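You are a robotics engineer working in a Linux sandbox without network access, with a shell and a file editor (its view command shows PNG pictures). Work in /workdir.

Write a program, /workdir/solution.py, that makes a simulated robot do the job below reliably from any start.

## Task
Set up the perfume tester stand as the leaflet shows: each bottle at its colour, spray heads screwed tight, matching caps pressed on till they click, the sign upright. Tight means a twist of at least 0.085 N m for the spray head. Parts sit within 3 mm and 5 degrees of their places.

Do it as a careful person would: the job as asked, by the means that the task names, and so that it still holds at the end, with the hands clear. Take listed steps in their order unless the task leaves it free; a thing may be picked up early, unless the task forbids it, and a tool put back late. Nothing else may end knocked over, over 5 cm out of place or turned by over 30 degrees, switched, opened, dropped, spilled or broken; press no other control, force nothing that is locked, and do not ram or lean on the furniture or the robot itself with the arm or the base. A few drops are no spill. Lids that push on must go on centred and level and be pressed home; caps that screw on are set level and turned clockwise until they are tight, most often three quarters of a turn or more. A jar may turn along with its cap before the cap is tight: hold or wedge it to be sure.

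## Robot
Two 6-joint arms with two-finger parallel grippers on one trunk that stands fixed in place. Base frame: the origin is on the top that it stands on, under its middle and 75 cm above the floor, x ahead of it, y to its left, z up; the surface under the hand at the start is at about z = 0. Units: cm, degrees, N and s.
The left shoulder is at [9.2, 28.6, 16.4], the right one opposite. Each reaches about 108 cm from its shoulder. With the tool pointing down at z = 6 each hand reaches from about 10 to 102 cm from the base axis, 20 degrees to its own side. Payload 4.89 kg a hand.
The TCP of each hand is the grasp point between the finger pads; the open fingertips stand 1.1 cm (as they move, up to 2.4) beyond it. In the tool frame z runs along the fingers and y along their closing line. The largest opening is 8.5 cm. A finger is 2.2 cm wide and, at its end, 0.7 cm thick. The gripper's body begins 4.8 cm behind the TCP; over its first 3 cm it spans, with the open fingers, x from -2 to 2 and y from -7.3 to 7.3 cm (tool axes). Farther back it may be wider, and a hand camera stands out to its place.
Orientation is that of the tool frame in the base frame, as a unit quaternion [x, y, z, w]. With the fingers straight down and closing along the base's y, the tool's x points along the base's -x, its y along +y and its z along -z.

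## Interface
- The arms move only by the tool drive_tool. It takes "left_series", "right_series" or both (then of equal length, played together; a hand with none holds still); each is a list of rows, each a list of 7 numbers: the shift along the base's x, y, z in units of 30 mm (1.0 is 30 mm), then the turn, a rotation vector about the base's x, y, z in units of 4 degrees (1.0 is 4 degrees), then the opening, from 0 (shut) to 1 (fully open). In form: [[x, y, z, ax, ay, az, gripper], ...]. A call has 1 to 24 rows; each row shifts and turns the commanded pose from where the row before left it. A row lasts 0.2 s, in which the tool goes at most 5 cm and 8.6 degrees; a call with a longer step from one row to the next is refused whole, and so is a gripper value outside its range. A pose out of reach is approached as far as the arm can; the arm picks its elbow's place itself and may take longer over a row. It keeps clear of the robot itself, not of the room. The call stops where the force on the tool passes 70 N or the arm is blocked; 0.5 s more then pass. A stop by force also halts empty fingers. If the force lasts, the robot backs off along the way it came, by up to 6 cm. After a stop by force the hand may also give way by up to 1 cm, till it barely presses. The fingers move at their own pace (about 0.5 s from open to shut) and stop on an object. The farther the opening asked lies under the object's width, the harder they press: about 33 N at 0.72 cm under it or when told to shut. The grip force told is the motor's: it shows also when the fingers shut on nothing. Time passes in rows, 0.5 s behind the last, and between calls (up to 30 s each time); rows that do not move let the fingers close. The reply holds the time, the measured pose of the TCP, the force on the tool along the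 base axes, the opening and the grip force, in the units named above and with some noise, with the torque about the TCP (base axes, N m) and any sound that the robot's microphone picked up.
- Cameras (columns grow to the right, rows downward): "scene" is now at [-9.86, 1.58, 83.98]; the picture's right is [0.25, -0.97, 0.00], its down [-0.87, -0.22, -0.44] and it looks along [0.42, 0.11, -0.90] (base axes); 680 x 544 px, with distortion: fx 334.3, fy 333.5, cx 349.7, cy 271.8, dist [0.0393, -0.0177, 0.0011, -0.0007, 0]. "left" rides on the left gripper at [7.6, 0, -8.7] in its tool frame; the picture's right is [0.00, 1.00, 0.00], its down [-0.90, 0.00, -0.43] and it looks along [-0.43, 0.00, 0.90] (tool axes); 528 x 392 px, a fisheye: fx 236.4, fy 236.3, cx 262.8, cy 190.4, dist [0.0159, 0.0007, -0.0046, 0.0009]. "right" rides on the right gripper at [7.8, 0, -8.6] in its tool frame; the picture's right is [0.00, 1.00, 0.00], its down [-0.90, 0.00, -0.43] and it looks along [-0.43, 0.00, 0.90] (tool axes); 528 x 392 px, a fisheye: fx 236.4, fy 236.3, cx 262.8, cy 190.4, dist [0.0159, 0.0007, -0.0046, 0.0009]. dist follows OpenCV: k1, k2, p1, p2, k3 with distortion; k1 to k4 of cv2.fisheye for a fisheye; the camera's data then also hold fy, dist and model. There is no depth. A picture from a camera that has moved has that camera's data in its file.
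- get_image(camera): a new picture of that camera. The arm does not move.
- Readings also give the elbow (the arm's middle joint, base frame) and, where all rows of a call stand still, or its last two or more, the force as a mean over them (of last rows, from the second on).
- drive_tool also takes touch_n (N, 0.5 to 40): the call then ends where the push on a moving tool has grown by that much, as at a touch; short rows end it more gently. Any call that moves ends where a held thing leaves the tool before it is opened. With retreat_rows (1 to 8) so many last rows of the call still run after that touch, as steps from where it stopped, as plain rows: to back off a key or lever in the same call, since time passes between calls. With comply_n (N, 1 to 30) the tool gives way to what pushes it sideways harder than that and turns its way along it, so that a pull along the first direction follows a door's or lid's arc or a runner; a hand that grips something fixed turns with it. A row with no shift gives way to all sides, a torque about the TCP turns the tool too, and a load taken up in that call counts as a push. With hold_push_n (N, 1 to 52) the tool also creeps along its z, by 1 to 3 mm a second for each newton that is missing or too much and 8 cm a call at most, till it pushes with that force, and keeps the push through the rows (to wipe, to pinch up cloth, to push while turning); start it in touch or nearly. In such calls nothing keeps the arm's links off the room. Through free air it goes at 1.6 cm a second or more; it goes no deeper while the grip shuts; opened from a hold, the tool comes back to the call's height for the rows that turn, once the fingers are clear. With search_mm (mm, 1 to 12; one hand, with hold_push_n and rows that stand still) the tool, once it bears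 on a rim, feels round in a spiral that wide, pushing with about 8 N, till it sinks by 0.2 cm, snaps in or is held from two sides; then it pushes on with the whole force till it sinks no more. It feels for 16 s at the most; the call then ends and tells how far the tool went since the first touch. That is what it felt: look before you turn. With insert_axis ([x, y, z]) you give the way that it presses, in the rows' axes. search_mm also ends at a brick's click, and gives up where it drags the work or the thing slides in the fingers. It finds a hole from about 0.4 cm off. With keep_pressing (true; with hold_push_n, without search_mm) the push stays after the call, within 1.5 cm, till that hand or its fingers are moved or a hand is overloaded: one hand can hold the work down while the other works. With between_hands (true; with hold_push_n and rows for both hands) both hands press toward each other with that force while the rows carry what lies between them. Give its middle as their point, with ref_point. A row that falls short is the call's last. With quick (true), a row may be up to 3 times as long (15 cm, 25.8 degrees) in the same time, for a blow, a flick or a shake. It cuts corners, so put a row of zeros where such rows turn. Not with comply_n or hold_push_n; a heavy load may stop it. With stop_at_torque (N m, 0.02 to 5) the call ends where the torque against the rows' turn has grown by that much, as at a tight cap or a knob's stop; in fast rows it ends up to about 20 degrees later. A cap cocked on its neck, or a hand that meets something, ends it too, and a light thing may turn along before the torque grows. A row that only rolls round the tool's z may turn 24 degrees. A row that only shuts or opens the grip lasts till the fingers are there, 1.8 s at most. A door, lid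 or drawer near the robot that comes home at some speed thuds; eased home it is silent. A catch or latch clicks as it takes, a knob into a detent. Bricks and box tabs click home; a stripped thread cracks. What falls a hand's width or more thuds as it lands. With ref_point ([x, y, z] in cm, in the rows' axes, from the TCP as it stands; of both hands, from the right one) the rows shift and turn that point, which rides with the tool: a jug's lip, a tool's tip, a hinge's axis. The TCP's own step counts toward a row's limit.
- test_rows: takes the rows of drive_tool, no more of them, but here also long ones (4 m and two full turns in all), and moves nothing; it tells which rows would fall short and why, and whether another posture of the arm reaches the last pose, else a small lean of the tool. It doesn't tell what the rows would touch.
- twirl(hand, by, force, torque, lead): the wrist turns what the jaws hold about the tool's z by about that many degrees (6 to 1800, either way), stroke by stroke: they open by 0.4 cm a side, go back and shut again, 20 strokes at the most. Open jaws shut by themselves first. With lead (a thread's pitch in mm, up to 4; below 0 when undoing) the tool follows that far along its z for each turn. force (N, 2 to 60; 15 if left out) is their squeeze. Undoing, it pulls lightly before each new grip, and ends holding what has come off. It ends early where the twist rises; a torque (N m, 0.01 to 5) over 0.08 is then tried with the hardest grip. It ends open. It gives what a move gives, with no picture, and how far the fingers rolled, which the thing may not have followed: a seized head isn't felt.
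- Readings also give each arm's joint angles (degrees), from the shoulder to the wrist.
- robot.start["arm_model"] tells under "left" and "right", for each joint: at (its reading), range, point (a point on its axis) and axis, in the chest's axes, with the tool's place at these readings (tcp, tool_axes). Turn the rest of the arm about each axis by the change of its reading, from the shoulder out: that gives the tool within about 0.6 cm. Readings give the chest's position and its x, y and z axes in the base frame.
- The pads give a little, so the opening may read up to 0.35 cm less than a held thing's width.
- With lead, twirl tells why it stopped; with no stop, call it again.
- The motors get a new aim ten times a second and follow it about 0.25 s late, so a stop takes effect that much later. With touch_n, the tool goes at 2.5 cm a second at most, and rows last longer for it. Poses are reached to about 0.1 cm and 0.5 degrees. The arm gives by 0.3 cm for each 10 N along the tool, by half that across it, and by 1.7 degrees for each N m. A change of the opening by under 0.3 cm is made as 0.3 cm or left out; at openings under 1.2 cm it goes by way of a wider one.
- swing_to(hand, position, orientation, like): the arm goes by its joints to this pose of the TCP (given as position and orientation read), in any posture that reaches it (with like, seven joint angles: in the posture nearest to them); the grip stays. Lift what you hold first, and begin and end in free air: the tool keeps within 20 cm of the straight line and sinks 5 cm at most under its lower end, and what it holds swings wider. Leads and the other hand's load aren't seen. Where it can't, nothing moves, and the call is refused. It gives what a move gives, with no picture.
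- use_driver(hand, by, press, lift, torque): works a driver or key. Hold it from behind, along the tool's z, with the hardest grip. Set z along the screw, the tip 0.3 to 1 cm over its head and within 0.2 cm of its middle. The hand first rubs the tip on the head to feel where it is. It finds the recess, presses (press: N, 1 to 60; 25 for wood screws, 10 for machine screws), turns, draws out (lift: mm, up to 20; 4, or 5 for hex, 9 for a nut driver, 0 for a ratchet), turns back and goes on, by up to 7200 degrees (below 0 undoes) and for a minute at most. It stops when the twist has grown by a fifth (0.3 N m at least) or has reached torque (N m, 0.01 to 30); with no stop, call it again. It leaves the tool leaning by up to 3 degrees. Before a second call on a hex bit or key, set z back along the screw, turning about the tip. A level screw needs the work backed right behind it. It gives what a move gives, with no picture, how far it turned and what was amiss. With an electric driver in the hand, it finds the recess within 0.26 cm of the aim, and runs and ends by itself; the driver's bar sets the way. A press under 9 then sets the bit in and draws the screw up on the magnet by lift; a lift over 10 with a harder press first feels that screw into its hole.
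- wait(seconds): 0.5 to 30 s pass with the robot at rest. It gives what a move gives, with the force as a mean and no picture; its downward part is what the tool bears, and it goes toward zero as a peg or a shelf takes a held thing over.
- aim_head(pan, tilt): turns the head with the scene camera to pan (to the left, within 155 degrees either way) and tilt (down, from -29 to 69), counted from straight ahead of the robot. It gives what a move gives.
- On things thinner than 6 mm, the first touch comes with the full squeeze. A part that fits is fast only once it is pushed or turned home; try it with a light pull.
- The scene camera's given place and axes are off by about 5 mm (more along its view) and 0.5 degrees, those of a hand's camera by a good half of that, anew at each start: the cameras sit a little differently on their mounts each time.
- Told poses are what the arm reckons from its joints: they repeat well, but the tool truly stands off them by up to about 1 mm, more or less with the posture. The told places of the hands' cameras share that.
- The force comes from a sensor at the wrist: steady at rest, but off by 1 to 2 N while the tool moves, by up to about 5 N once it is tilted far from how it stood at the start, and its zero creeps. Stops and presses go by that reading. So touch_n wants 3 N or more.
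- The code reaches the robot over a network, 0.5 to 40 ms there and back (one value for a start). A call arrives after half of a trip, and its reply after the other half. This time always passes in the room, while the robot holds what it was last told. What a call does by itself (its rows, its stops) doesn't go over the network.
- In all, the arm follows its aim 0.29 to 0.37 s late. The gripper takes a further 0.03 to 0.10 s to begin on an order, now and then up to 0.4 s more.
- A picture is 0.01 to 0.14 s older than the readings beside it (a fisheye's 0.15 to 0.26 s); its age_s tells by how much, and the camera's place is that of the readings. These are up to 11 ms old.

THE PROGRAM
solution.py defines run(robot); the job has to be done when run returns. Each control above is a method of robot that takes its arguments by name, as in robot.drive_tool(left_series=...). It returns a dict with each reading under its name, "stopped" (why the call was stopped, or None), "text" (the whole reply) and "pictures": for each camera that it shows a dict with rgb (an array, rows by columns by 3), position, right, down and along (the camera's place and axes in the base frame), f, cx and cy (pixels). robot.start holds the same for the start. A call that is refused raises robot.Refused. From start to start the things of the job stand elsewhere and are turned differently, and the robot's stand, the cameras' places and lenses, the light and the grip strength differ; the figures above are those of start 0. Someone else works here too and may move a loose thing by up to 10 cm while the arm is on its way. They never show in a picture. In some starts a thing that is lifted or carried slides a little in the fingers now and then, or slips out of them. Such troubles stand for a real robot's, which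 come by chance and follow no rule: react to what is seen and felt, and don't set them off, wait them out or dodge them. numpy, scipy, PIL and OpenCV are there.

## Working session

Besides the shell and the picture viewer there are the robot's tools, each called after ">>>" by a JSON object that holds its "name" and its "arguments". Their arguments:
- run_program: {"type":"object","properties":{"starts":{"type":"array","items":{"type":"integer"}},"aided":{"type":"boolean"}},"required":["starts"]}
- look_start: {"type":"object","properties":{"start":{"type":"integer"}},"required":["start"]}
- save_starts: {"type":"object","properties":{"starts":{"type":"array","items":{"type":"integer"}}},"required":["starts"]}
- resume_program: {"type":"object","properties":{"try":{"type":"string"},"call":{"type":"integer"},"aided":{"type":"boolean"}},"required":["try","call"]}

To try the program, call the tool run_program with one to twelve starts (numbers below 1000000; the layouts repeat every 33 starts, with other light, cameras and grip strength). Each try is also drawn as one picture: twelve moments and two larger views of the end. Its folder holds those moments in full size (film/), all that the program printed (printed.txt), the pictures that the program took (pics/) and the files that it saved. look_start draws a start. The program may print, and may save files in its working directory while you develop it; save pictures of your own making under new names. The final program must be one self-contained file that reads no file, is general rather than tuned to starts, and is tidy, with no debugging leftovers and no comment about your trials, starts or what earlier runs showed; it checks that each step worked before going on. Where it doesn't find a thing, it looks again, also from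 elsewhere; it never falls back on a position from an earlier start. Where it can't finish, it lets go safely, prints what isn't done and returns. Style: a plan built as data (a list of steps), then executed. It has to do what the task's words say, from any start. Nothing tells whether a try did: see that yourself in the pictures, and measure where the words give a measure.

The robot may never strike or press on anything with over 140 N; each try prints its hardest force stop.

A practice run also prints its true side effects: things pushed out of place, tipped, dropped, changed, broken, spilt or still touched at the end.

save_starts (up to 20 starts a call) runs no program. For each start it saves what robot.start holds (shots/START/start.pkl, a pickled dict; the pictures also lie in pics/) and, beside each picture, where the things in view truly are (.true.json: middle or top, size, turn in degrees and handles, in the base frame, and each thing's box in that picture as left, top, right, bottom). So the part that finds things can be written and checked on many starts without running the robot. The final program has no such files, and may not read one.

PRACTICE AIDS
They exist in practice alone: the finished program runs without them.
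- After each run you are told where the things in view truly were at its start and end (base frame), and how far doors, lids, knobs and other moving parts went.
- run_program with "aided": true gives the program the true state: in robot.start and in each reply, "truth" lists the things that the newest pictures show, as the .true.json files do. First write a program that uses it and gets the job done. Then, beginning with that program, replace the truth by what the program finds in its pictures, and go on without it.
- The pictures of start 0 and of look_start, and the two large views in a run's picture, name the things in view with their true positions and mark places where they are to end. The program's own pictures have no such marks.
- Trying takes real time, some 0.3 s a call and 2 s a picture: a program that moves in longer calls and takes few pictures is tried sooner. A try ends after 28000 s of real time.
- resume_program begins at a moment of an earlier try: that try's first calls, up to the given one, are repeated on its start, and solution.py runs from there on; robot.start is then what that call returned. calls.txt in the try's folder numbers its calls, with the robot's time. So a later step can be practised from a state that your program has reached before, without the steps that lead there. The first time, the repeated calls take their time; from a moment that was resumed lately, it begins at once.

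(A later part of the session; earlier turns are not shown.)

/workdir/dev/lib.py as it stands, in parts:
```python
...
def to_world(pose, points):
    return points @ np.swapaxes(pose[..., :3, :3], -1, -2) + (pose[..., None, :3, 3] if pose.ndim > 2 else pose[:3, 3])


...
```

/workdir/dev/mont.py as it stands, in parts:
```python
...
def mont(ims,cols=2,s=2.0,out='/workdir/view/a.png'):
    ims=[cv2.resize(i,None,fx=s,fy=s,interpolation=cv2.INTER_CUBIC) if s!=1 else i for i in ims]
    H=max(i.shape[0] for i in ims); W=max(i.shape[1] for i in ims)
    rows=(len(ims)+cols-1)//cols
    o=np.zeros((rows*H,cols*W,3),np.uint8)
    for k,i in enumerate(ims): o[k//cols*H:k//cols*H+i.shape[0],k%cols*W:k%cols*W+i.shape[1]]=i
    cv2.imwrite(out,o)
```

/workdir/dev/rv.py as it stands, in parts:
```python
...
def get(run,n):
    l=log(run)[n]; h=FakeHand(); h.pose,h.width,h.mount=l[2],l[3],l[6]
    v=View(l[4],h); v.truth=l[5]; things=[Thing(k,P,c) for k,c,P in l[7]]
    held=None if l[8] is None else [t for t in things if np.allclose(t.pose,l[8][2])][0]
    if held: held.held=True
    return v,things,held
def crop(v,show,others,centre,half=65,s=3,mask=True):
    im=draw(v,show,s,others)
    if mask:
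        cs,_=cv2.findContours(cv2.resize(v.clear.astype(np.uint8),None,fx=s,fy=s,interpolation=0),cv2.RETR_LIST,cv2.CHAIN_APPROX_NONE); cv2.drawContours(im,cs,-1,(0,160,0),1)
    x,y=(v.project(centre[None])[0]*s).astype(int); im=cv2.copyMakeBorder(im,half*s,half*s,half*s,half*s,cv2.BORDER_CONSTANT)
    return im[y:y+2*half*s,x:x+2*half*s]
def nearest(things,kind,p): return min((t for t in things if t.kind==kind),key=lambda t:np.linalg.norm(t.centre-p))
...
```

>>> {"name": "run_program", "arguments": {"starts": [0,3,5], "aided": true}}

```text
start 0: the program ran to its end; ended at 445 s after 204 calls; force stops 0; side effects: none; picture: runs/013_start0/film.png
truly, at the start (base frame, cm): tester stand middle [27.5, -17.6, 1.8], turned -179.0 degrees; pink rose tester middle [28.0, 20.4, 4.6], turned -90.0 degrees; yellow lemon tester middle [28.0, 34.8, 4.6], turned -90.0 degrees; blue ocean tester middle [28.0, 13.2, 4.6], turned -90.0 degrees; green mint tester middle [28.0, 27.6, 4.6], turned -90.0 degrees; scent sign middle [40.5, 31.0, 8.3], turned -90.0 degrees; spray head middle [32.5, 44.0, 1.2], turned -168.0 degrees; pink tester cap middle [22.9, 26.6, 2.7], turned 102.0 degrees; spray head middle [34.8, 27.6, 5.0], turned -90.0 degrees; yellow tester cap middle [20.0, 10.7, 2.7], turned 35.0 degrees; spray head middle [34.8, 20.4, 5.0], turned -90.0 degrees; blue tester cap middle [21.3, 34.8, 2.7], turned -90.0 degrees; spray head middle [38.5, 14.1, 2.0], turned -6.0 degrees; green tester cap middle [22.6, 21.1, 2.7], turned 126.0 degrees; perfume bottle trigger middle [66.2, -13.8, 2.9], turned to -0.0 degrees (shut 0.0, open 16.0); perfume spray bottle middle [62.9, -20.7, 2.9], turned 173.0 degrees
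truly, at the end (base frame, cm): tester stand middle [27.5, -17.7, 1.8], turned -179.0 degrees; pink rose tester middle [37.1, -16.4, 5.0], turned -179.0 degrees; yellow lemon tester middle [28.0, 34.8, 4.6], turned -90.0 degrees; blue ocean tester middle [28.0, 13.2, 4.6], turned -90.0 degrees; green mint tester middle [28.0, 27.6, 4.6], turned -90.0 degrees; scent sign middle [40.5, 31.0, 8.3], turned -90.0 degrees; spray head middle [32.5, 44.0, 1.2], turned -168.0 degrees; pink tester cap middle [37.1, -16.4, 9.3], turned 28.0 degrees; spray head middle [34.8, 27.6, 5.0], turned -90.0 degrees; yellow tester cap middle [20.0, 10.7, 2.7], turned 35.0 degrees; blue tester cap middle [21.3, 34.8, 2.7], turned -90.0 degrees; spray head middle [38.5, 14.1, 2.0], turned -6.0 degrees; green tester cap middle [22.6, 21.1, 2.7], turned 126.0 degrees; tester stand leaflet middle [55.6, 15.4, 13.3], turned -87.0 degrees; folded sweatshirt middle [87.4, 28.6, 13.8], turned -101.0 degrees
truly, parts that move: perfume bottle trigger turns from 0 (shut) to 16 (open) degrees: -0 at the start, -0 to -0 on the way, -0 at the end
press the pink cap: the left hand was stopped: it fell short
press the pink cap: the left hand was stopped: it fell short
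press the pink cap: the left hand was stopped: it fell short
press the pink cap: the left hand was stopped: it fell short
press the pink cap: the left hand was stopped: it fell short
press the pink cap: the left hand was stopped: it fell short
Not done: press the pink cap, seat the sign, check
END t445/w579

start 3: the program ran to its end; ended at 618 s after 335 calls; force stops 0; side effects: pt sign is still touched; picture: runs/013_start3/film.png
truly, at the start (base frame, cm): tester stand middle [29.3, -9.6, 1.8], turned -55.0 degrees; pink rose tester middle [28.0, 20.4, 4.6], turned -90.0 degrees; yellow lemon tester middle [28.0, 34.8, 4.6], turned -90.0 degrees; blue ocean tester middle [28.0, 13.2, 4.6], turned -90.0 degrees; green mint tester middle [30.0, 28.8, 4.6], turned 28.0 degrees; scent sign middle [40.5, 31.0, 8.3], turned -90.0 degrees; spray head middle [34.5, 41.2, 1.1], turned -37.0 degrees; pink tester cap middle [21.3, 27.6, 2.7], turned -90.0 degrees; spray head middle [34.8, 27.6, 5.0], turned -90.0 degrees; yellow tester cap middle [21.3, 13.2, 2.7], turned -90.0 degrees; spray head middle [37.7, 18.3, 2.0], turned 169.0 degrees; blue tester cap middle [25.3, 40.1, 1.9], turned -107.0 degrees; spray head middle [38.2, 13.5, 2.0], turned 169.0 degrees; green tester cap middle [20.2, 21.8, 2.7], turned 162.0 degrees; tester stand leaflet middle [56.0, 15.0, 13.3], turned -90.0 degrees; tester parts board middle [30.5, 24.0, 2.9], turned -90.0 degrees
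truly, at the end (base frame, cm): tester stand middle [29.3, -9.5, 1.8], turned -55.0 degrees; pink rose tester middle [22.9, -2.4, 5.0], turned -145.0 degrees; yellow lemon tester middle [28.0, 34.8, 4.6], turned -90.0 degrees; blue ocean tester middle [28.0, 13.2, 4.6], turned -90.0 degrees; green mint tester middle [30.0, 28.8, 4.6], turned 28.0 degrees; scent sign middle [40.9, 30.1, 12.0], turned -91.0 degrees; spray head middle [34.5, 41.2, 1.1], turned -38.0 degrees; pink tester cap middle [22.9, -2.4, 9.3], turned -107.0 degrees; yellow tester cap middle [21.3, 13.2, 2.7], turned -90.0 degrees; spray head middle [37.7, 18.2, 2.0], turned 169.0 degrees; blue tester cap middle [25.3, 40.1, 1.9], turned -107.0 degrees; spray head middle [38.2, 13.4, 2.0], turned 169.0 degrees; green tester cap middle [20.2, 21.8, 2.7], turned 162.0 degrees; tester parts board middle [30.5, 24.0, 2.9], turned -90.0 degrees; tester stand leaflet middle [56.0, 15.0, 13.3], turned -90.0 degrees
truly, parts that move: perfume bottle trigger turns from 0 (shut) to 16 (open) degrees: -0 at the start, -0 to -0 on the way, -0 at the end
seat the pink spray head: the spray head isn't where it was
seat the sign: the sign won't go into its place
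seat the sign: the sign won't go into its place
seat the sign: the sign won't go into its place
seat the sign: the sign won't go into its place
seat the sign: the sign won't go into its place
seat the sign: the sign won't go into its place
Not done: seat the sign, check
END t618/w870

start 5: the program ran to its end; ended at 490 s after 232 calls; force stops 0; side effects: none; picture: runs/013_start5/film.png
truly, at the start (base frame, cm): tester stand middle [25.9, -12.2, 1.8], turned 33.0 degrees; pink rose tester middle [28.0, 20.4, 4.6], turned -90.0 degrees; yellow lemon tester middle [28.0, 34.8, 4.6], turned -90.0 degrees; blue ocean tester middle [28.0, 13.2, 4.6], turned -90.0 degrees; green mint tester middle [28.0, 27.6, 4.6], turned -90.0 degrees; scent sign middle [40.5, 31.0, 8.3], turned -90.0 degrees; spray head middle [34.8, 34.8, 5.0], turned -90.0 degrees; pink tester cap middle [21.3, 27.6, 2.7], turned -90.0 degrees; spray head middle [34.8, 27.6, 5.0], turned -90.0 degrees; yellow tester cap middle [22.4, 6.2, 1.6], turned 7.0 degrees; spray head middle [31.3, 22.8, 2.0], turned 5.0 degrees; blue tester cap middle [21.5, 36.8, 2.7], turned -1.0 degrees; spray head middle [37.7, 8.3, 1.2], turned -5.0 degrees; green tester cap middle [19.5, 20.7, 2.7], turned -148.0 degrees; perfume bottle trigger middle [66.2, -13.8, 2.9], turned to -0.0 degrees (shut 0.0, open 16.0); perfume spray bottle middle [62.9, -20.7, 2.9], turned 173.0 degrees
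truly, at the end (base frame, cm): tester stand middle [25.9, -12.1, 1.8], turned 32.0 degrees; pink rose tester middle [18.4, -18.3, 5.0], turned -148.0 degrees; yellow lemon tester middle [28.0, 34.8, 4.6], turned -90.0 degrees; blue ocean tester middle [28.0, 13.2, 4.6], turned -90.0 degrees; green mint tester middle [28.0, 27.6, 4.6], turned -90.0 degrees; scent sign middle [40.5, 31.0, 8.3], turned -90.0 degrees; pink tester cap middle [18.4, -18.3, 9.3], turned -145.0 degrees; spray head middle [34.8, 27.6, 5.0], turned -90.0 degrees; yellow tester cap middle [22.4, 6.2, 1.6], turned 7.0 degrees; spray head middle [31.3, 22.8, 2.0], turned 5.0 degrees; blue tester cap middle [21.5, 36.8, 2.7], turned -1.0 degrees; spray head middle [37.7, 8.3, 1.2], turned -5.0 degrees; green tester cap middle [19.5, 20.7, 2.7], turned -148.0 degrees; tester stand leaflet middle [54.8, 16.6, 13.3], turned -90.0 degrees
truly, parts that move: perfume bottle trigger turns from 0 (shut) to 16 (open) degrees: -0 at the start, -0 to -0 on the way, -0 at the end
seat the pink spray head: the spray head isn't where it was
seat the pink cap: the pink cap isn't where it was
press the pink cap: the left hand was stopped: it fell short
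press the pink cap: the left hand was stopped: it fell short
press the pink cap: the left hand was stopped: it fell short
press the pink cap: the left hand was stopped: it fell short
press the pink cap: the left hand was stopped: it fell short
press the pink cap: the left hand was stopped: it fell short
Not done: press the pink cap, seat the sign, check
END t490/w618
```

```bash
cd /workdir && head -62 runs/013_start0/trace.txt | cut -c1-190; echo ======; head -75 runs/013_start3/trace.txt | tail -n +7| cut -c1-190
```

```text
## surveyed t49/w77 v 10 missing [] sign 1 seated 0
## seat the pink bottle t49/w77
   v10 pink bottle d [-0.    0.01  0.01] 0.2 s0.74 err [ 0.1  -0.08  0.01]
  take left pink bottle(28.10,20.32,4.61|0) lean 0/0 w3.6
   v11 grip pink bottle d [0.04 0.09 0.05] [0.  0.4 0.1] s0.69 err [ 0.09 -0.02 -0.09]
   v11 stand d [-0.02  0.03  0.  ] 0.0 s0.92 err [ 0.09 -0.06  0.  ]
  let go pink bottle(37.16,-16.37,4.97|0)
   v12 pink bottle d [ 0.02 -0.01 -0.  ] 0.1 s0.69 err [ 0.09 -0.03 -0.  ]
## seat the pink spray head t91/w123
   v13 spray head d [0.03 0.03 0.  ] 0.0 s0.49 err [ 0.13 -0.05  0.03]
  take left spray head(34.93,20.35,5.03|0) lean 0/0 w2.4
   v14 grip spray head d [ 0.    0.05 -0.  ] [ 0.   0.1 -0. ] s0.61 err [ 0.06 -0.04 -0.1 ]
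   v14 stand d [ 0.02 -0.01  0.  ] 0.0 s0.93 err [ 0.11 -0.07  0.  ]
  let go spray head(37.21,-16.30,7.22|0)
## tighten the pink spray head t121/w163
   v15 stand d [ 0.01 -0.02  0.  ] 0.0 s0.92 err [ 0.11 -0.09  0.  ]
   . 154.9 twirl z10.49 F [0.8, -0.1, -0.2] ['fingers rolled: 360.0', 'strokes: 4']
   . 189.4 twirl z10.21 F [0.8, -0.6, -0.2] ['fingers rolled: 331.0', 'strokes: 5', 'stopped: the twist at the wrist rose to the torque asked for']
## seat the pink cap t191/w253
   v16 pink cap d [-0.01  0.08  0.  ] 0.1 s0.73 err [ 0.08 -0.06  0.  ]
  take left pink cap(22.98,26.54,2.70|0) lean 0/0 w3.3
   v17 grip pink cap d [-0.    0.02  0.03] [-0.  -0.3 -0. ] s0.58 err [0.03 0.06 0.12]
   v17 stand d [-0.    0.01  0.  ] 0.0 s0.90 err [ 0.11 -0.08  0.  ]
   . 214.4 {'touch_n': 4} z13.00 F [0.9, -0.8, 0.3] ['stopped in row 13 (left hand): the force on the tool changed by as muc']
   . 232.2 {'hold_push_n': 8, 'search_mm': 3} z12.07 F [-2.4, -0.6, 8.9] ['the left tool went since the first touch: [0.21, 0.09, 0.01]']
  let go pink cap(37.44,-16.27,9.54|1)
   v18 pink cap d [0.01 0.   0.07] 0.0 s0.42 err [ 0.1  -0.04 -0.  ]
## press the pink cap t236/w316
   v19 stand d [ 0.03 -0.    0.  ] 0.0 s0.90 err [ 0.13 -0.08  0.  ]
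   . 242.7 {'touch_n': 4} z13.72 F [0.8, -0.8, 1.5] ['stopped in row 19 (left hand): the force on the tool changed by as muc']
   . 244.5 {'hold_push_n': 10} z13.70 F [-0.6, 0.4, 9.7] []
   . 246.4 {'hold_push_n': 20} z13.69 F [-1.9, 2.6, 20.5] []
   . 248.3 {'hold_push_n': 35} z13.56 F [-3.4, 2.7, 33.3] ['heard: snap']
   . 250.1 {'hold_push_n': 50} z13.53 F [-3.3, 5.5, 50.1] []
press the pink cap: the left hand was stopped: it fell short
## surveyed t270/w359 v 27 missing [] sign 1 seated 3
## press the pink cap t270/w359
   v27 stand d [0.03 0.03 0.  ] 0.1 s0.93 err [ 0.12 -0.09  0.  ]
   . 280.4 {'touch_n': 4} z13.60 F [0.6, -0.8, 0.7] ['stopped in row 19 (left hand): the force on the tool changed by as muc']
   . 282.2 {'hold_push_n': 10} z13.59 F [-0.9, 1.3, 11.3] []
   . 284.1 {'hold_push_n': 20} z13.59 F [-1.8, 2.9, 19.7] []
   . 286.0 {'hold_push_n': 35} z13.57 F [-3.9, 3.7, 34.4] []
   . 287.8 {'hold_push_n': 50} z13.54 F [-6.6, 7.6, 51.7] []
press the pink cap: the left hand was stopped: it fell short
## surveyed t308/w404 v 35 missing [] sign 1 seated 3
## press the pink cap t308/w404
   v35 stand d [0.01 0.02 0.  ] 0.0 s0.92 err [ 0.11 -0.09  0.  ]
   . 318.2 {'touch_n': 4} z13.58 F [0.8, -0.7, 1.2] ['stopped in row 19 (left hand): the force on the tool changed by as muc']
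   . 320.1 {'hold_push_n': 10} z13.57 F [-1.0, 1.2, 11.6] []
   . 322.0 {'hold_push_n': 20} z13.57 F [-1.7, 2.8, 20.4] []
   . 323.8 {'hold_push_n': 35} z13.56 F [-4.4, 6.1, 35.1] []
   . 325.7 {'hold_push_n': 50} z13.55 F [-6.5, 7.1, 49.9] []
press the pink cap: the left hand was stopped: it fell short
## surveyed t346/w450 v 43 missing [] sign 1 seated 3
## press the pink cap t346/w450
   v43 stand d [-0.01  0.    0.  ] 0.0 s0.93 err [ 0.09 -0.11  0.  ]
   . 356.3 {'touch_n': 4} z13.59 F [1.3, -0.6, 1.0] ['stopped in row 19 (left hand): the force on the tool changed by as muc']
   . 358.2 {'hold_push_n': 10} z13.58 F [-0.4, 1.2, 11.6] []
   . 360.0 {'hold_push_n': 20} z13.58 F [-1.7, 3.0, 19.8] []
   . 361.9 {'hold_push_n': 35} z13.56 F [-3.6, 3.9, 33.9] []
   . 363.8 {'hold_push_n': 50} z13.57 F [-5.7, 6.7, 49.1] []
press the pink cap: the left hand was stopped: it fell short
======
   . 84.8 {'touch_n': 4} z9.86 F [0.1, -0.5, -1.3] ['stopped in row 8 (left hand): the force on the tool changed by as much']
   . 92.6 {'hold_push_n': 10, 'search_mm': 3} z7.70 F [-0.1, 0.0, 0.1] ['the left tool went since the first touch: [0.01, 0.19, 0.03]', 'stopped in row 3 (left hand): it sank and bears again
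  let go pink bottle(22.79,-2.23,5.07|1)
   v12 pink bottle d [ 0.04  0.06 -0.01] 0.4 s0.65 err [-0.11  0.02 -0.01]
## seat the pink spray head t96/w131
   v13 spray head d [0. 0. 0.] 0.0 s0.18 err [-0.23  0.02  0.03]
seat the pink spray head: the spray head isn't where it was
## surveyed t117/w155 v 21 missing [] sign 1 seated 1
## seat the pink spray head t117/w155
   v21 spray head d [-0.06  0.01 -0.  ] 0.0 s0.37 err [-0.1   0.04  0.05]
  take left spray head(34.70,27.64,5.05|1) lean 1/0 w2.4
   v22 grip spray head d [ 0.   -0.02 -0.05] [-0.   0.2  0. ] s0.65 err [-0.09  0.08  0.07]
   v22 stand d [-0.02  0.02  0.  ] 0.1 s0.88 err [-0.12 -0.01  0.  ]
   . 141.9 {'touch_n': 4} z10.74 F [0.5, 0.1, 0.7] ['stopped in row 3 (left hand): the force on the tool changed by as much']
  let go spray head(22.68,-2.25,7.28|0)
## tighten the pink spray head t145/w189
   v23 stand d [0.01 0.01 0.  ] 0.1 s0.88 err [-0.11 -0.    0.  ]
   . 179.8 twirl z10.49 F [0.5, -0.2, 0.5] ['fingers rolled: 360.0', 'strokes: 4']
   . 216.8 twirl z10.28 F [-0.3, 0.0, 0.2] ['fingers rolled: 335.0', 'strokes: 5', 'stopped: the twist at the wrist rose to the torque asked for']
## seat the pink cap t219/w277
   v24 pink cap d [0.05 0.05 0.  ] 0.0 s0.63 err [-0.06  0.08 -0.  ]
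  take left pink cap(21.24,27.68,2.70|0) lean 15/15 w3.3
   v25 grip pink cap d [-0.01 -0.01 -0.11] [0.  0.5 0. ] s0.58 err [-0.    0.1   0.07]
   v25 stand d [0.04 0.   0.  ] 0.3 s0.77 err [-0.07  0.    0.  ]
   . 241.1 {'touch_n': 4} z12.68 F [-0.1, 0.5, 1.9] ['stopped in row 13 (left hand): the force on the tool changed by as muc']
   . 255.6 {'hold_push_n': 8, 'search_mm': 3} z11.71 F [0.5, 0.8, 2.3] ['the left tool went since the first touch: [0.01, 0.01, -1.0]', 'stopped in row 3 (left hand): it sank and bears again
  let go pink cap(22.77,-2.35,9.50|0)
   v26 pink cap d [ 0.03 -0.03  0.15] 0.1 s0.50 err [-0.03  0.04  0.08]
## press the pink cap t259/w335
   v27 stand d [-0.01 -0.    0.  ] 0.2 s0.90 err [-0.09 -0.    0.  ]
   . 265.8 {'touch_n': 4} z13.73 F [0.6, -0.5, 0.8] ['stopped in row 19 (left hand): the force on the tool changed by as muc']
   . 267.7 {'hold_push_n': 10} z13.70 F [-0.4, 1.2, 10.8] []
   . 269.6 {'hold_push_n': 20} z13.60 F [-2.6, 4.0, 20.7] ['heard: snap']
   . 271.5 {'hold_push_n': 35} z13.59 F [-3.1, 7.4, 35.6] []
   . 273.4 {'hold_push_n': 50} z13.58 F [-6.5, 8.1, 50.4] []
## seat the sign t275/w357
   v28 sign d [-0.01 -0.    0.  ] 0.1 s0.71 err [-0.06  0.03 -0.03]
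  take left sign(40.44,31.03,8.27|4) lean 4/0 w0.5
   v29 grip sign d [ 0.02 -0.02  0.02] [-0.  -1.   0.1] s0.59 err [-0.01  0.01  0.56]
   v29 stand d [-0.02 -0.02  0.  ] 0.2 s0.88 err [-0.11 -0.03  0.  ]
   . 299.6 {'touch_n': 8} z17.82 F [0.3, -0.1, -0.2] ['stopped in row 4 (left hand): the force on the tool changed by as much']
   . 301.0 {'touch_n': 8} z17.77 F [1.0, 0.1, 0.8] ['stopped in row 4 (left hand): the force on the tool changed by as much']
   v30 grip sign d [-0.03 -0.01  0.  ] [-0.   0.9  0. ] s0.60 err [ 0.17 -0.34  0.49]
   v30 stand d [0.01 0.   0.  ] 0.0 s0.86 err [-0.1  -0.02  0.  ]
   v31 grip sign d [-0.01  0.   -0.02] [0.  0.2 0.1] s0.56 err [ 0.16 -0.28  0.53]
   v31 stand d [ 0.02 -0.    0.  ] 0.0 s0.87 err [-0.08 -0.02  0.  ]
   . 311.7 {'touch_n': 8} z17.90 F [-0.7, 0.6, 2.3] ['stopped in row 4 (left hand): the force on the tool changed by as much']
   . 312.9 {'touch_n': 8} z17.80 F [0.4, -0.5, 0.6] ['stopped in row 4 (left hand): the force on the tool changed by as much']
   v32 grip sign d [-0.02  0.01 -0.03] [ 0.   0.5 -0. ] s0.61 err [ 0.27 -0.42  0.48]
   v32 stand d [ 0.01 -0.01  0.  ] 0.0 s0.86 err [-0.07 -0.03  0.  ]
   v33 grip sign d [-0.01  0.01 -0.02] [ 0.   0.1 -0. ] s0.60 err [ 0.32 -0.43  0.44]
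   v33 stand d [-0.03  0.03  0.  ] 0.0 s0.87 err [-0.09  0.    0.  ]
   . 323.9 {'touch_n': 8} z17.87 F [0.9, -0.4, -0.1] ['stopped in row 5 (left hand): the force on the tool changed by as much']
   . 325.2 {'touch_n': 8} z17.82 F [0.6, -0.3, 0.6] ['stopped in row 4 (left hand): the force on the tool changed by as much']
seat the sign: the sign won't go into its place
## surveyed t346/w462 v 41 missing [] sign 1 seated 3
   v41 grip sign d [-0.02 -0.03 -0.02] [-0.1  0.6 -0. ] s0.59 err [-0.04 -0.7   0.44]
   v41 board d [-0.02  0.01  0.  ] 0.1 s0.80 err [-0.11  0.04  0.  ]
   . 358.4 {'touch_n': 8} z16.75 F [-0.1, -0.9, -0.3] ['stopped in row 5 (left hand): the force on the tool changed by as much']
   . 359.7 {'touch_n': 8} z16.78 F [-0.3, -1.5, 1.0] ['stopped in row 4 (left hand): the force on the tool changed by as much']
   v42 grip sign d [-0.01 -0.01  0.01] [-0.  -0.1 -0. ] s0.59 err [-0.03 -0.67  0.52]
   v42 board d [0.01 0.   0.  ] 0.0 s0.84 err [-0.1   0.04  0.  ]
   v43 grip sign d [-0.01 -0.    0.02] [-0.  0.  0.] s0.59 err [-0.07 -0.62  0.47]
   v43 board d [-0.03 -0.    0.  ] 0.1 s0.80 err [-0.13  0.03  0.  ]
   . 370.5 {'touch_n': 8} z16.72 F [0.2, 0.2, -0.7] ['stopped in row 5 (left hand): the force on the tool changed by as much']
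   . 371.8 {'touch_n': 8} z16.73 F [0.2, -1.1, 0.1] ['stopped in row 4 (left hand): the force on the tool changed by as much']
   v44 grip sign d [-0.01 -0.01 -0.02] [-0.   0.2  0.1] s0.59 err [-0.03 -0.67  0.42]
   v44 board d [0.01 0.01 0.  ] 0.1 s0.81 err [-0.12  0.04  0.  ]
   v45 grip sign d [-0.01  0.01  0.01] [ 0. -0.  0.] s0.58 err [-0.02 -0.71  0.49]
```

```bash
cd /workdir && grep -n -B1 -A3 "hold_push_n.: 50\|hold_push_n=50" runs/013_start0/calls.txt | head -12 | cut -c1-400; sed -n 98,104p runs/013_start0/calls.txt | cut -c1-300; grep -n "isn't where" -B3 runs/013_start5/trace.txt | cut -c1-170; sed -n '/seat the pink cap/,/press the/p' runs/013_start5/trace.txt | cut -c1-200 | head -24
```

```text
98 264.9 s get_image
99 267.4 s drive_tool
100 267.5 s get_image
101 270.2 s drive_tool
102 270.2 s get_image
103 274.8 s drive_tool
104 274.8 s get_image
10-   v12 pink bottle d [-0.02  0.08 -0.04] 0.4 s0.49 err [ 0.07 -0.09 -0.04]
11-## seat the pink spray head t106/w151
12-   v13 spray head d [0. 0. 0.] 0.0 s0.33 err [ 0.02 -0.07  0.03]
13:seat the pink spray head: the spray head isn't where it was
--
31-   . 252.9 {'touch_n': 4} z11.74 F [0.2, 1.2, 1.5] ['stopped in row 16 (left hand): the force on the tool changed by as muc']
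32-  let go pink cap(18.47,-18.29,9.54|0)
33-   v26 pink cap d [0. 0. 0.] 0.0 s0.17 err [ 0.04 -0.01 -0.07]
34:seat the pink cap: the pink cap isn't where it was
## seat the pink cap t229/w301
   v24 pink cap d [ 0.08  0.05 -0.  ] 0.0 s0.61 err [ 0.05 -0.06  0.03]
  take left pink cap(21.35,27.54,2.73|1) lean 14/15 w3.3
   v25 grip pink cap d [-0.04 -0.01 -0.13] [0.  0.2 0. ] s0.46 err [ 0.07 -0.06  0.07]
   v25 stand d [0.02 0.   0.  ] 0.1 s0.87 err [ 0.01 -0.06  0.  ]
   . 252.9 {'touch_n': 4} z11.74 F [0.2, 1.2, 1.5] ['stopped in row 16 (left hand): the force on the tool changed by as muc']
  let go pink cap(18.47,-18.29,9.54|0)
   v26 pink cap d [0. 0. 0.] 0.0 s0.17 err [ 0.04 -0.01 -0.07]
seat the pink cap: the pink cap isn't where it was
## surveyed t275/w355 v 34 missing [] sign 1 seated 2
## seat the pink cap t275/w355
## press the pink cap t275/w355
```

```bash
cd /workdir && cat > dev/tmp.py <<'EOF'
from rv import *
ims=[]
for run,n in (('013_start3',13),('013_start3',21),('013_start5',13)):
    v,T,held=get(run,n); t=nearest(T,'head',to_world(v.hand.pose,Z*14)); ims.append(crop(v,[t],T,to_world(t.pose,Z*5)))
for n in (29,31,41):
    v,T,held=get('013_start3',n); ims.append(crop(v,[held],T,to_world(v.hand.pose,np.array([5.5,0,4]))))
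mont(ims,3,1)
EOF
python dev/tmp.py
```

```text
(no output)
```

View /workdir/view/a.png

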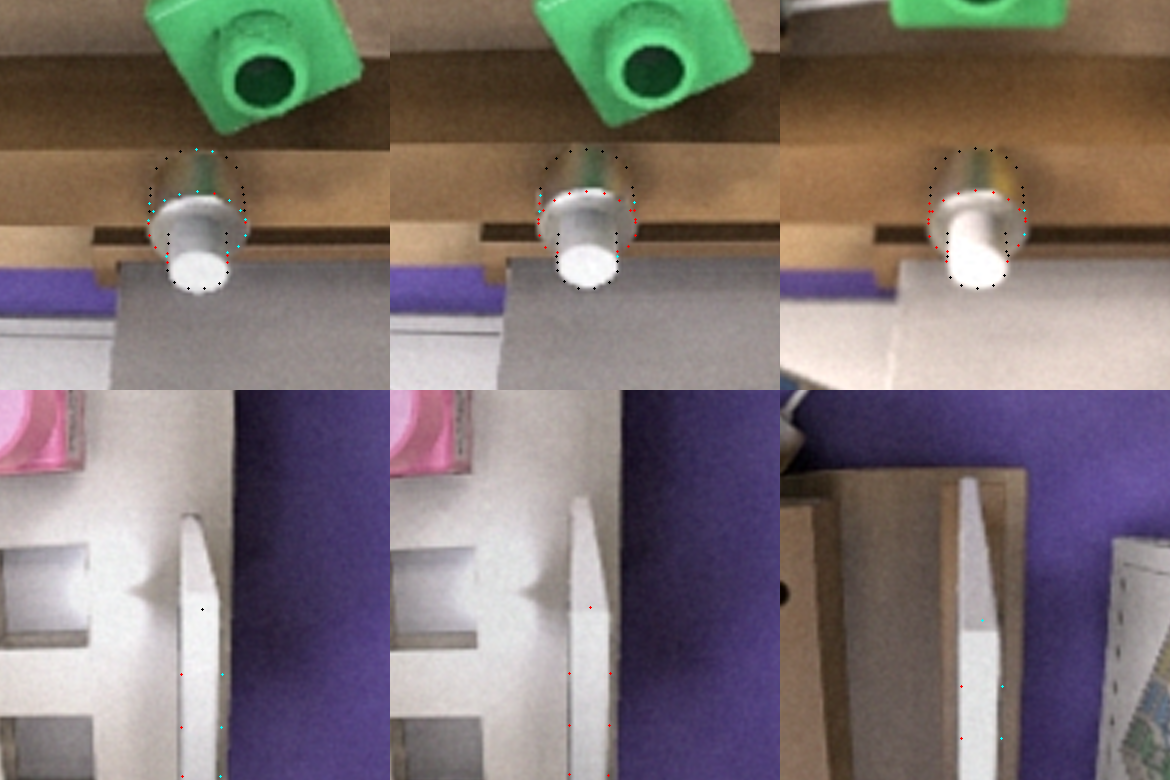

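```bash
cd /workdir && grep -n " 2[45][0-9]\.[0-9] s" runs/013_start0/calls.txt | cut -c1-100; grep -n " 27[0-9]\.[0-9] s" runs/013_start3/calls.txt | cut -c1-100
cat > dev/exp7.py <<'EOF'
def run(robot):
    np.set_printoptions(suppress=True,precision=2,linewidth=200)
    r=robot.start; print({k:r[k] for k in r if k.startswith('left')})
    for rows in ([[0,0,0.3,0,0,0,0]]*3+[[0]*7],)*2:
        r=robot.drive_tool(left_series=rows); print(r['text'])
EOF
cp dev/exp7.py solution.py
```

```text
83:83 242.7 s drive_tool
84:84 244.5 s drive_tool
85:85 246.4 s drive_tool
86:86 248.3 s drive_tool
87:87 250.1 s drive_tool
88:88 251.6 s drive_tool
89:89 255.9 s drive_tool
90:90 255.9 s get_image
91:91 258.2 s drive_tool
92:92 258.2 s get_image
101:101 271.5 s drive_tool
102:102 273.4 s drive_tool
103:103 274.8 s drive_tool
104:104 278.8 s drive_tool
105:105 278.8 s get_image
```

>>> {"name": "resume_program", "arguments": {"try": "013_start0", "call": 87}}

```text
start 0: the program crashed; ended at 250 s after 0 calls; force stops 0; side effects: pt rose cap is still touched; picture: runs/014_start0/film.png
truly, at the start (base frame, cm): tester stand middle [27.5, -17.6, 1.8], turned -179.0 degrees; pink rose tester middle [28.0, 20.4, 4.6], turned -90.0 degrees; yellow lemon tester middle [28.0, 34.8, 4.6], turned -90.0 degrees; blue ocean tester middle [28.0, 13.2, 4.6], turned -90.0 degrees; green mint tester middle [28.0, 27.6, 4.6], turned -90.0 degrees; scent sign middle [40.5, 31.0, 8.3], turned -90.0 degrees; spray head middle [32.5, 44.0, 1.2], turned -168.0 degrees; pink tester cap middle [22.9, 26.6, 2.7], turned 102.0 degrees; spray head middle [34.8, 27.6, 5.0], turned -90.0 degrees; yellow tester cap middle [20.0, 10.7, 2.7], turned 35.0 degrees; spray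 head middle [34.8, 20.4, 5.0], turned -90.0 degrees; blue tester cap middle [21.3, 34.8, 2.7], turned -90.0 degrees; spray head middle [38.5, 14.1, 2.0], turned -6.0 degrees; green tester cap middle [22.6, 21.1, 2.7], turned 126.0 degrees; perfume bottle trigger middle [66.2, -13.8, 2.9], turned to -0.0 degrees (shut 0.0, open 16.0); perfume spray bottle middle [62.9, -20.7, 2.9], turned 173.0 degrees
truly, at the end (base frame, cm): tester stand middle [27.5, -17.6, 1.8], turned -179.0 degrees; pink rose tester middle [37.1, -16.4, 5.0], turned -179.0 degrees; yellow lemon tester middle [28.0, 34.8, 4.6], turned -90.0 degrees; blue ocean tester middle [28.0, 13.2, 4.6], turned -90.0 degrees; green mint tester middle [28.0, 27.6, 4.6], turned -90.0 degrees; scent sign middle [40.5, 31.0, 8.3], turned -90.0 degrees; spray head middle [32.5, 44.0, 1.2], turned -168.0 degrees; pink tester cap middle [37.2, -16.4, 9.3], turned 28.0 degrees; spray head middle [34.8, 27.6, 5.0], turned -90.0 degrees; yellow tester cap middle [20.0, 10.7, 2.7], turned 35.0 degrees; spray head middle [37.1, -16.4, 6.6], turned -120.0 degrees; blue tester cap middle [21.3, 34.8, 2.7], turned -90.0 degrees; spray head middle [38.5, 14.1, 2.0], turned -6.0 degrees; green tester cap middle [22.6, 21.1, 2.7], turned 126.0 degrees; perfume spray bottle middle [62.9, -20.7, 2.9], turned 173.0 degrees; bagged beige trousers middle [35.2, -47.3, 2.9], turned -103.0 degrees
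truly, parts that move: perfume bottle trigger turns from 0 (shut) to 16 (open) degrees: -0 at the start, -0 to -0 on the way, -0 at the end
Traceback (most recent call last):
  File "solution.py", line 2, in run
    np.set_printoptions(suppress=True,precision=2,linewidth=200)
    ^^
NameError: name 'np' is not defined
```

```bash
cd /workdir && cat > dev/exp7.py <<'EOF'
def run(robot):
    r=robot.start; print({k:r[k] for k in r if k.startswith('left') and 'joint' not in k})
    for rows in ([[0,0,0.3,0,0,0,0]]*3+[[0]*7],)*2:
        r=robot.drive_tool(left_series=rows); print({k:r[k] for k in r if k.startswith('left') and 'joint' not in k})
EOF
cp dev/exp7.py solution.py
```

```text
(no output)
```

>>> {"name": "resume_program", "arguments": {"try": "013_start0", "call": 87}}

```text
start 0: the program ran to its end; ended at 253 s after 2 calls; force stops 0; side effects: none; picture: runs/015_start0/film.png
truly, at the start (base frame, cm): tester stand middle [27.5, -17.6, 1.8], turned -179.0 degrees; pink rose tester middle [28.0, 20.4, 4.6], turned -90.0 degrees; yellow lemon tester middle [28.0, 34.8, 4.6], turned -90.0 degrees; blue ocean tester middle [28.0, 13.2, 4.6], turned -90.0 degrees; green mint tester middle [28.0, 27.6, 4.6], turned -90.0 degrees; scent sign middle [40.5, 31.0, 8.3], turned -90.0 degrees; spray head middle [32.5, 44.0, 1.2], turned -168.0 degrees; pink tester cap middle [22.9, 26.6, 2.7], turned 102.0 degrees; spray head middle [34.8, 27.6, 5.0], turned -90.0 degrees; yellow tester cap middle [20.0, 10.7, 2.7], turned 35.0 degrees; spray head middle [34.8, 20.4, 5.0], turned -90.0 degrees; blue tester cap middle [21.3, 34.8, 2.7], turned -90.0 degrees; spray head middle [38.5, 14.1, 2.0], turned -6.0 degrees; green tester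 cap middle [22.6, 21.1, 2.7], turned 126.0 degrees; perfume bottle trigger middle [66.2, -13.8, 2.9], turned to -0.0 degrees (shut 0.0, open 16.0); perfume spray bottle middle [62.9, -20.7, 2.9], turned 173.0 degrees
truly, at the end (base frame, cm): tester stand middle [27.5, -17.6, 1.8], turned -179.0 degrees; pink rose tester middle [37.1, -16.4, 5.0], turned -179.0 degrees; blue ocean tester middle [28.0, 13.2, 4.6], turned -90.0 degrees; green mint tester middle [28.0, 27.6, 4.6], turned -90.0 degrees; scent sign middle [40.5, 31.0, 8.3], turned -90.0 degrees; pink tester cap middle [37.1, -16.4, 9.3], turned 28.0 degrees; spray head middle [34.8, 27.6, 5.0], turned -90.0 degrees; yellow tester cap middle [20.0, 10.7, 2.7], turned 35.0 degrees; spray head middle [38.5, 14.1, 2.0], turned -6.0 degrees; green tester cap middle [22.6, 21.1, 2.7], turned 126.0 degrees; perfume spray bottle middle [62.9, -20.7, 2.9], turned 173.0 degrees; perfume bottle trigger middle [66.2, -13.8, 2.9], turned to -0.0 degrees (shut 0.0, open 16.0); bagged beige trousers middle [35.2, -47.3, 2.9], turned -103.0 degrees; open laundry bag middle [36.5, -47.7, 2.1]; folded sarong middle [35.3, -47.4, 0.9], turned -103.0 degrees; paper slip middle [62.4, -37.0, 0.1], its own corners [[61.6, -32.9, 0.0], [58.8, -39.3, 0.0], [63.2, -41.2, 0.0], [66.0, -34.8, 0.0]], 100% lying open
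truly, parts that move: perfume bottle trigger turns from 0 (shut) to 16 (open) degrees: -0 at the start, -0 to -0 on the way, -0 at the end
{'left_position': [37.34, -16.38, 13.57], 'left_orientation': [0.375, 0.927, -0.002, 0.0], 'left_force': [-3.3, 5.5, 50.1], 'left_mean force': [-3.71, 5.2, 47.4], 'left_torque': [0.45, 0.38, 0.01], 'left_width': 0.0, 'left_grip_force': 23.3, 'left_elbow': [17.88, 26.71, 54.3]}
{'left_position': [37.28, -16.22, 13.96], 'left_orientation': [0.375, 0.927, -0.002, 0.0], 'left_force': [0.9, -0.5, 0.1], 'left_torque': [0.06, 0.14, 0.01], 'left_width': 0.0, 'left_grip_force': 26.8, 'left_elbow': [17.7, 27.0, 54.42]}
{'left_position': [37.3, -16.28, 16.69], 'left_orientation': [0.375, 0.927, -0.002, 0.0], 'left_force': [0.3, -0.4, -0.7], 'left_torque': [0.03, 0.04, 0.0], 'left_width': 0.0, 'left_grip_force': 26.9, 'left_elbow': [17.1, 27.68, 54.8]}
```

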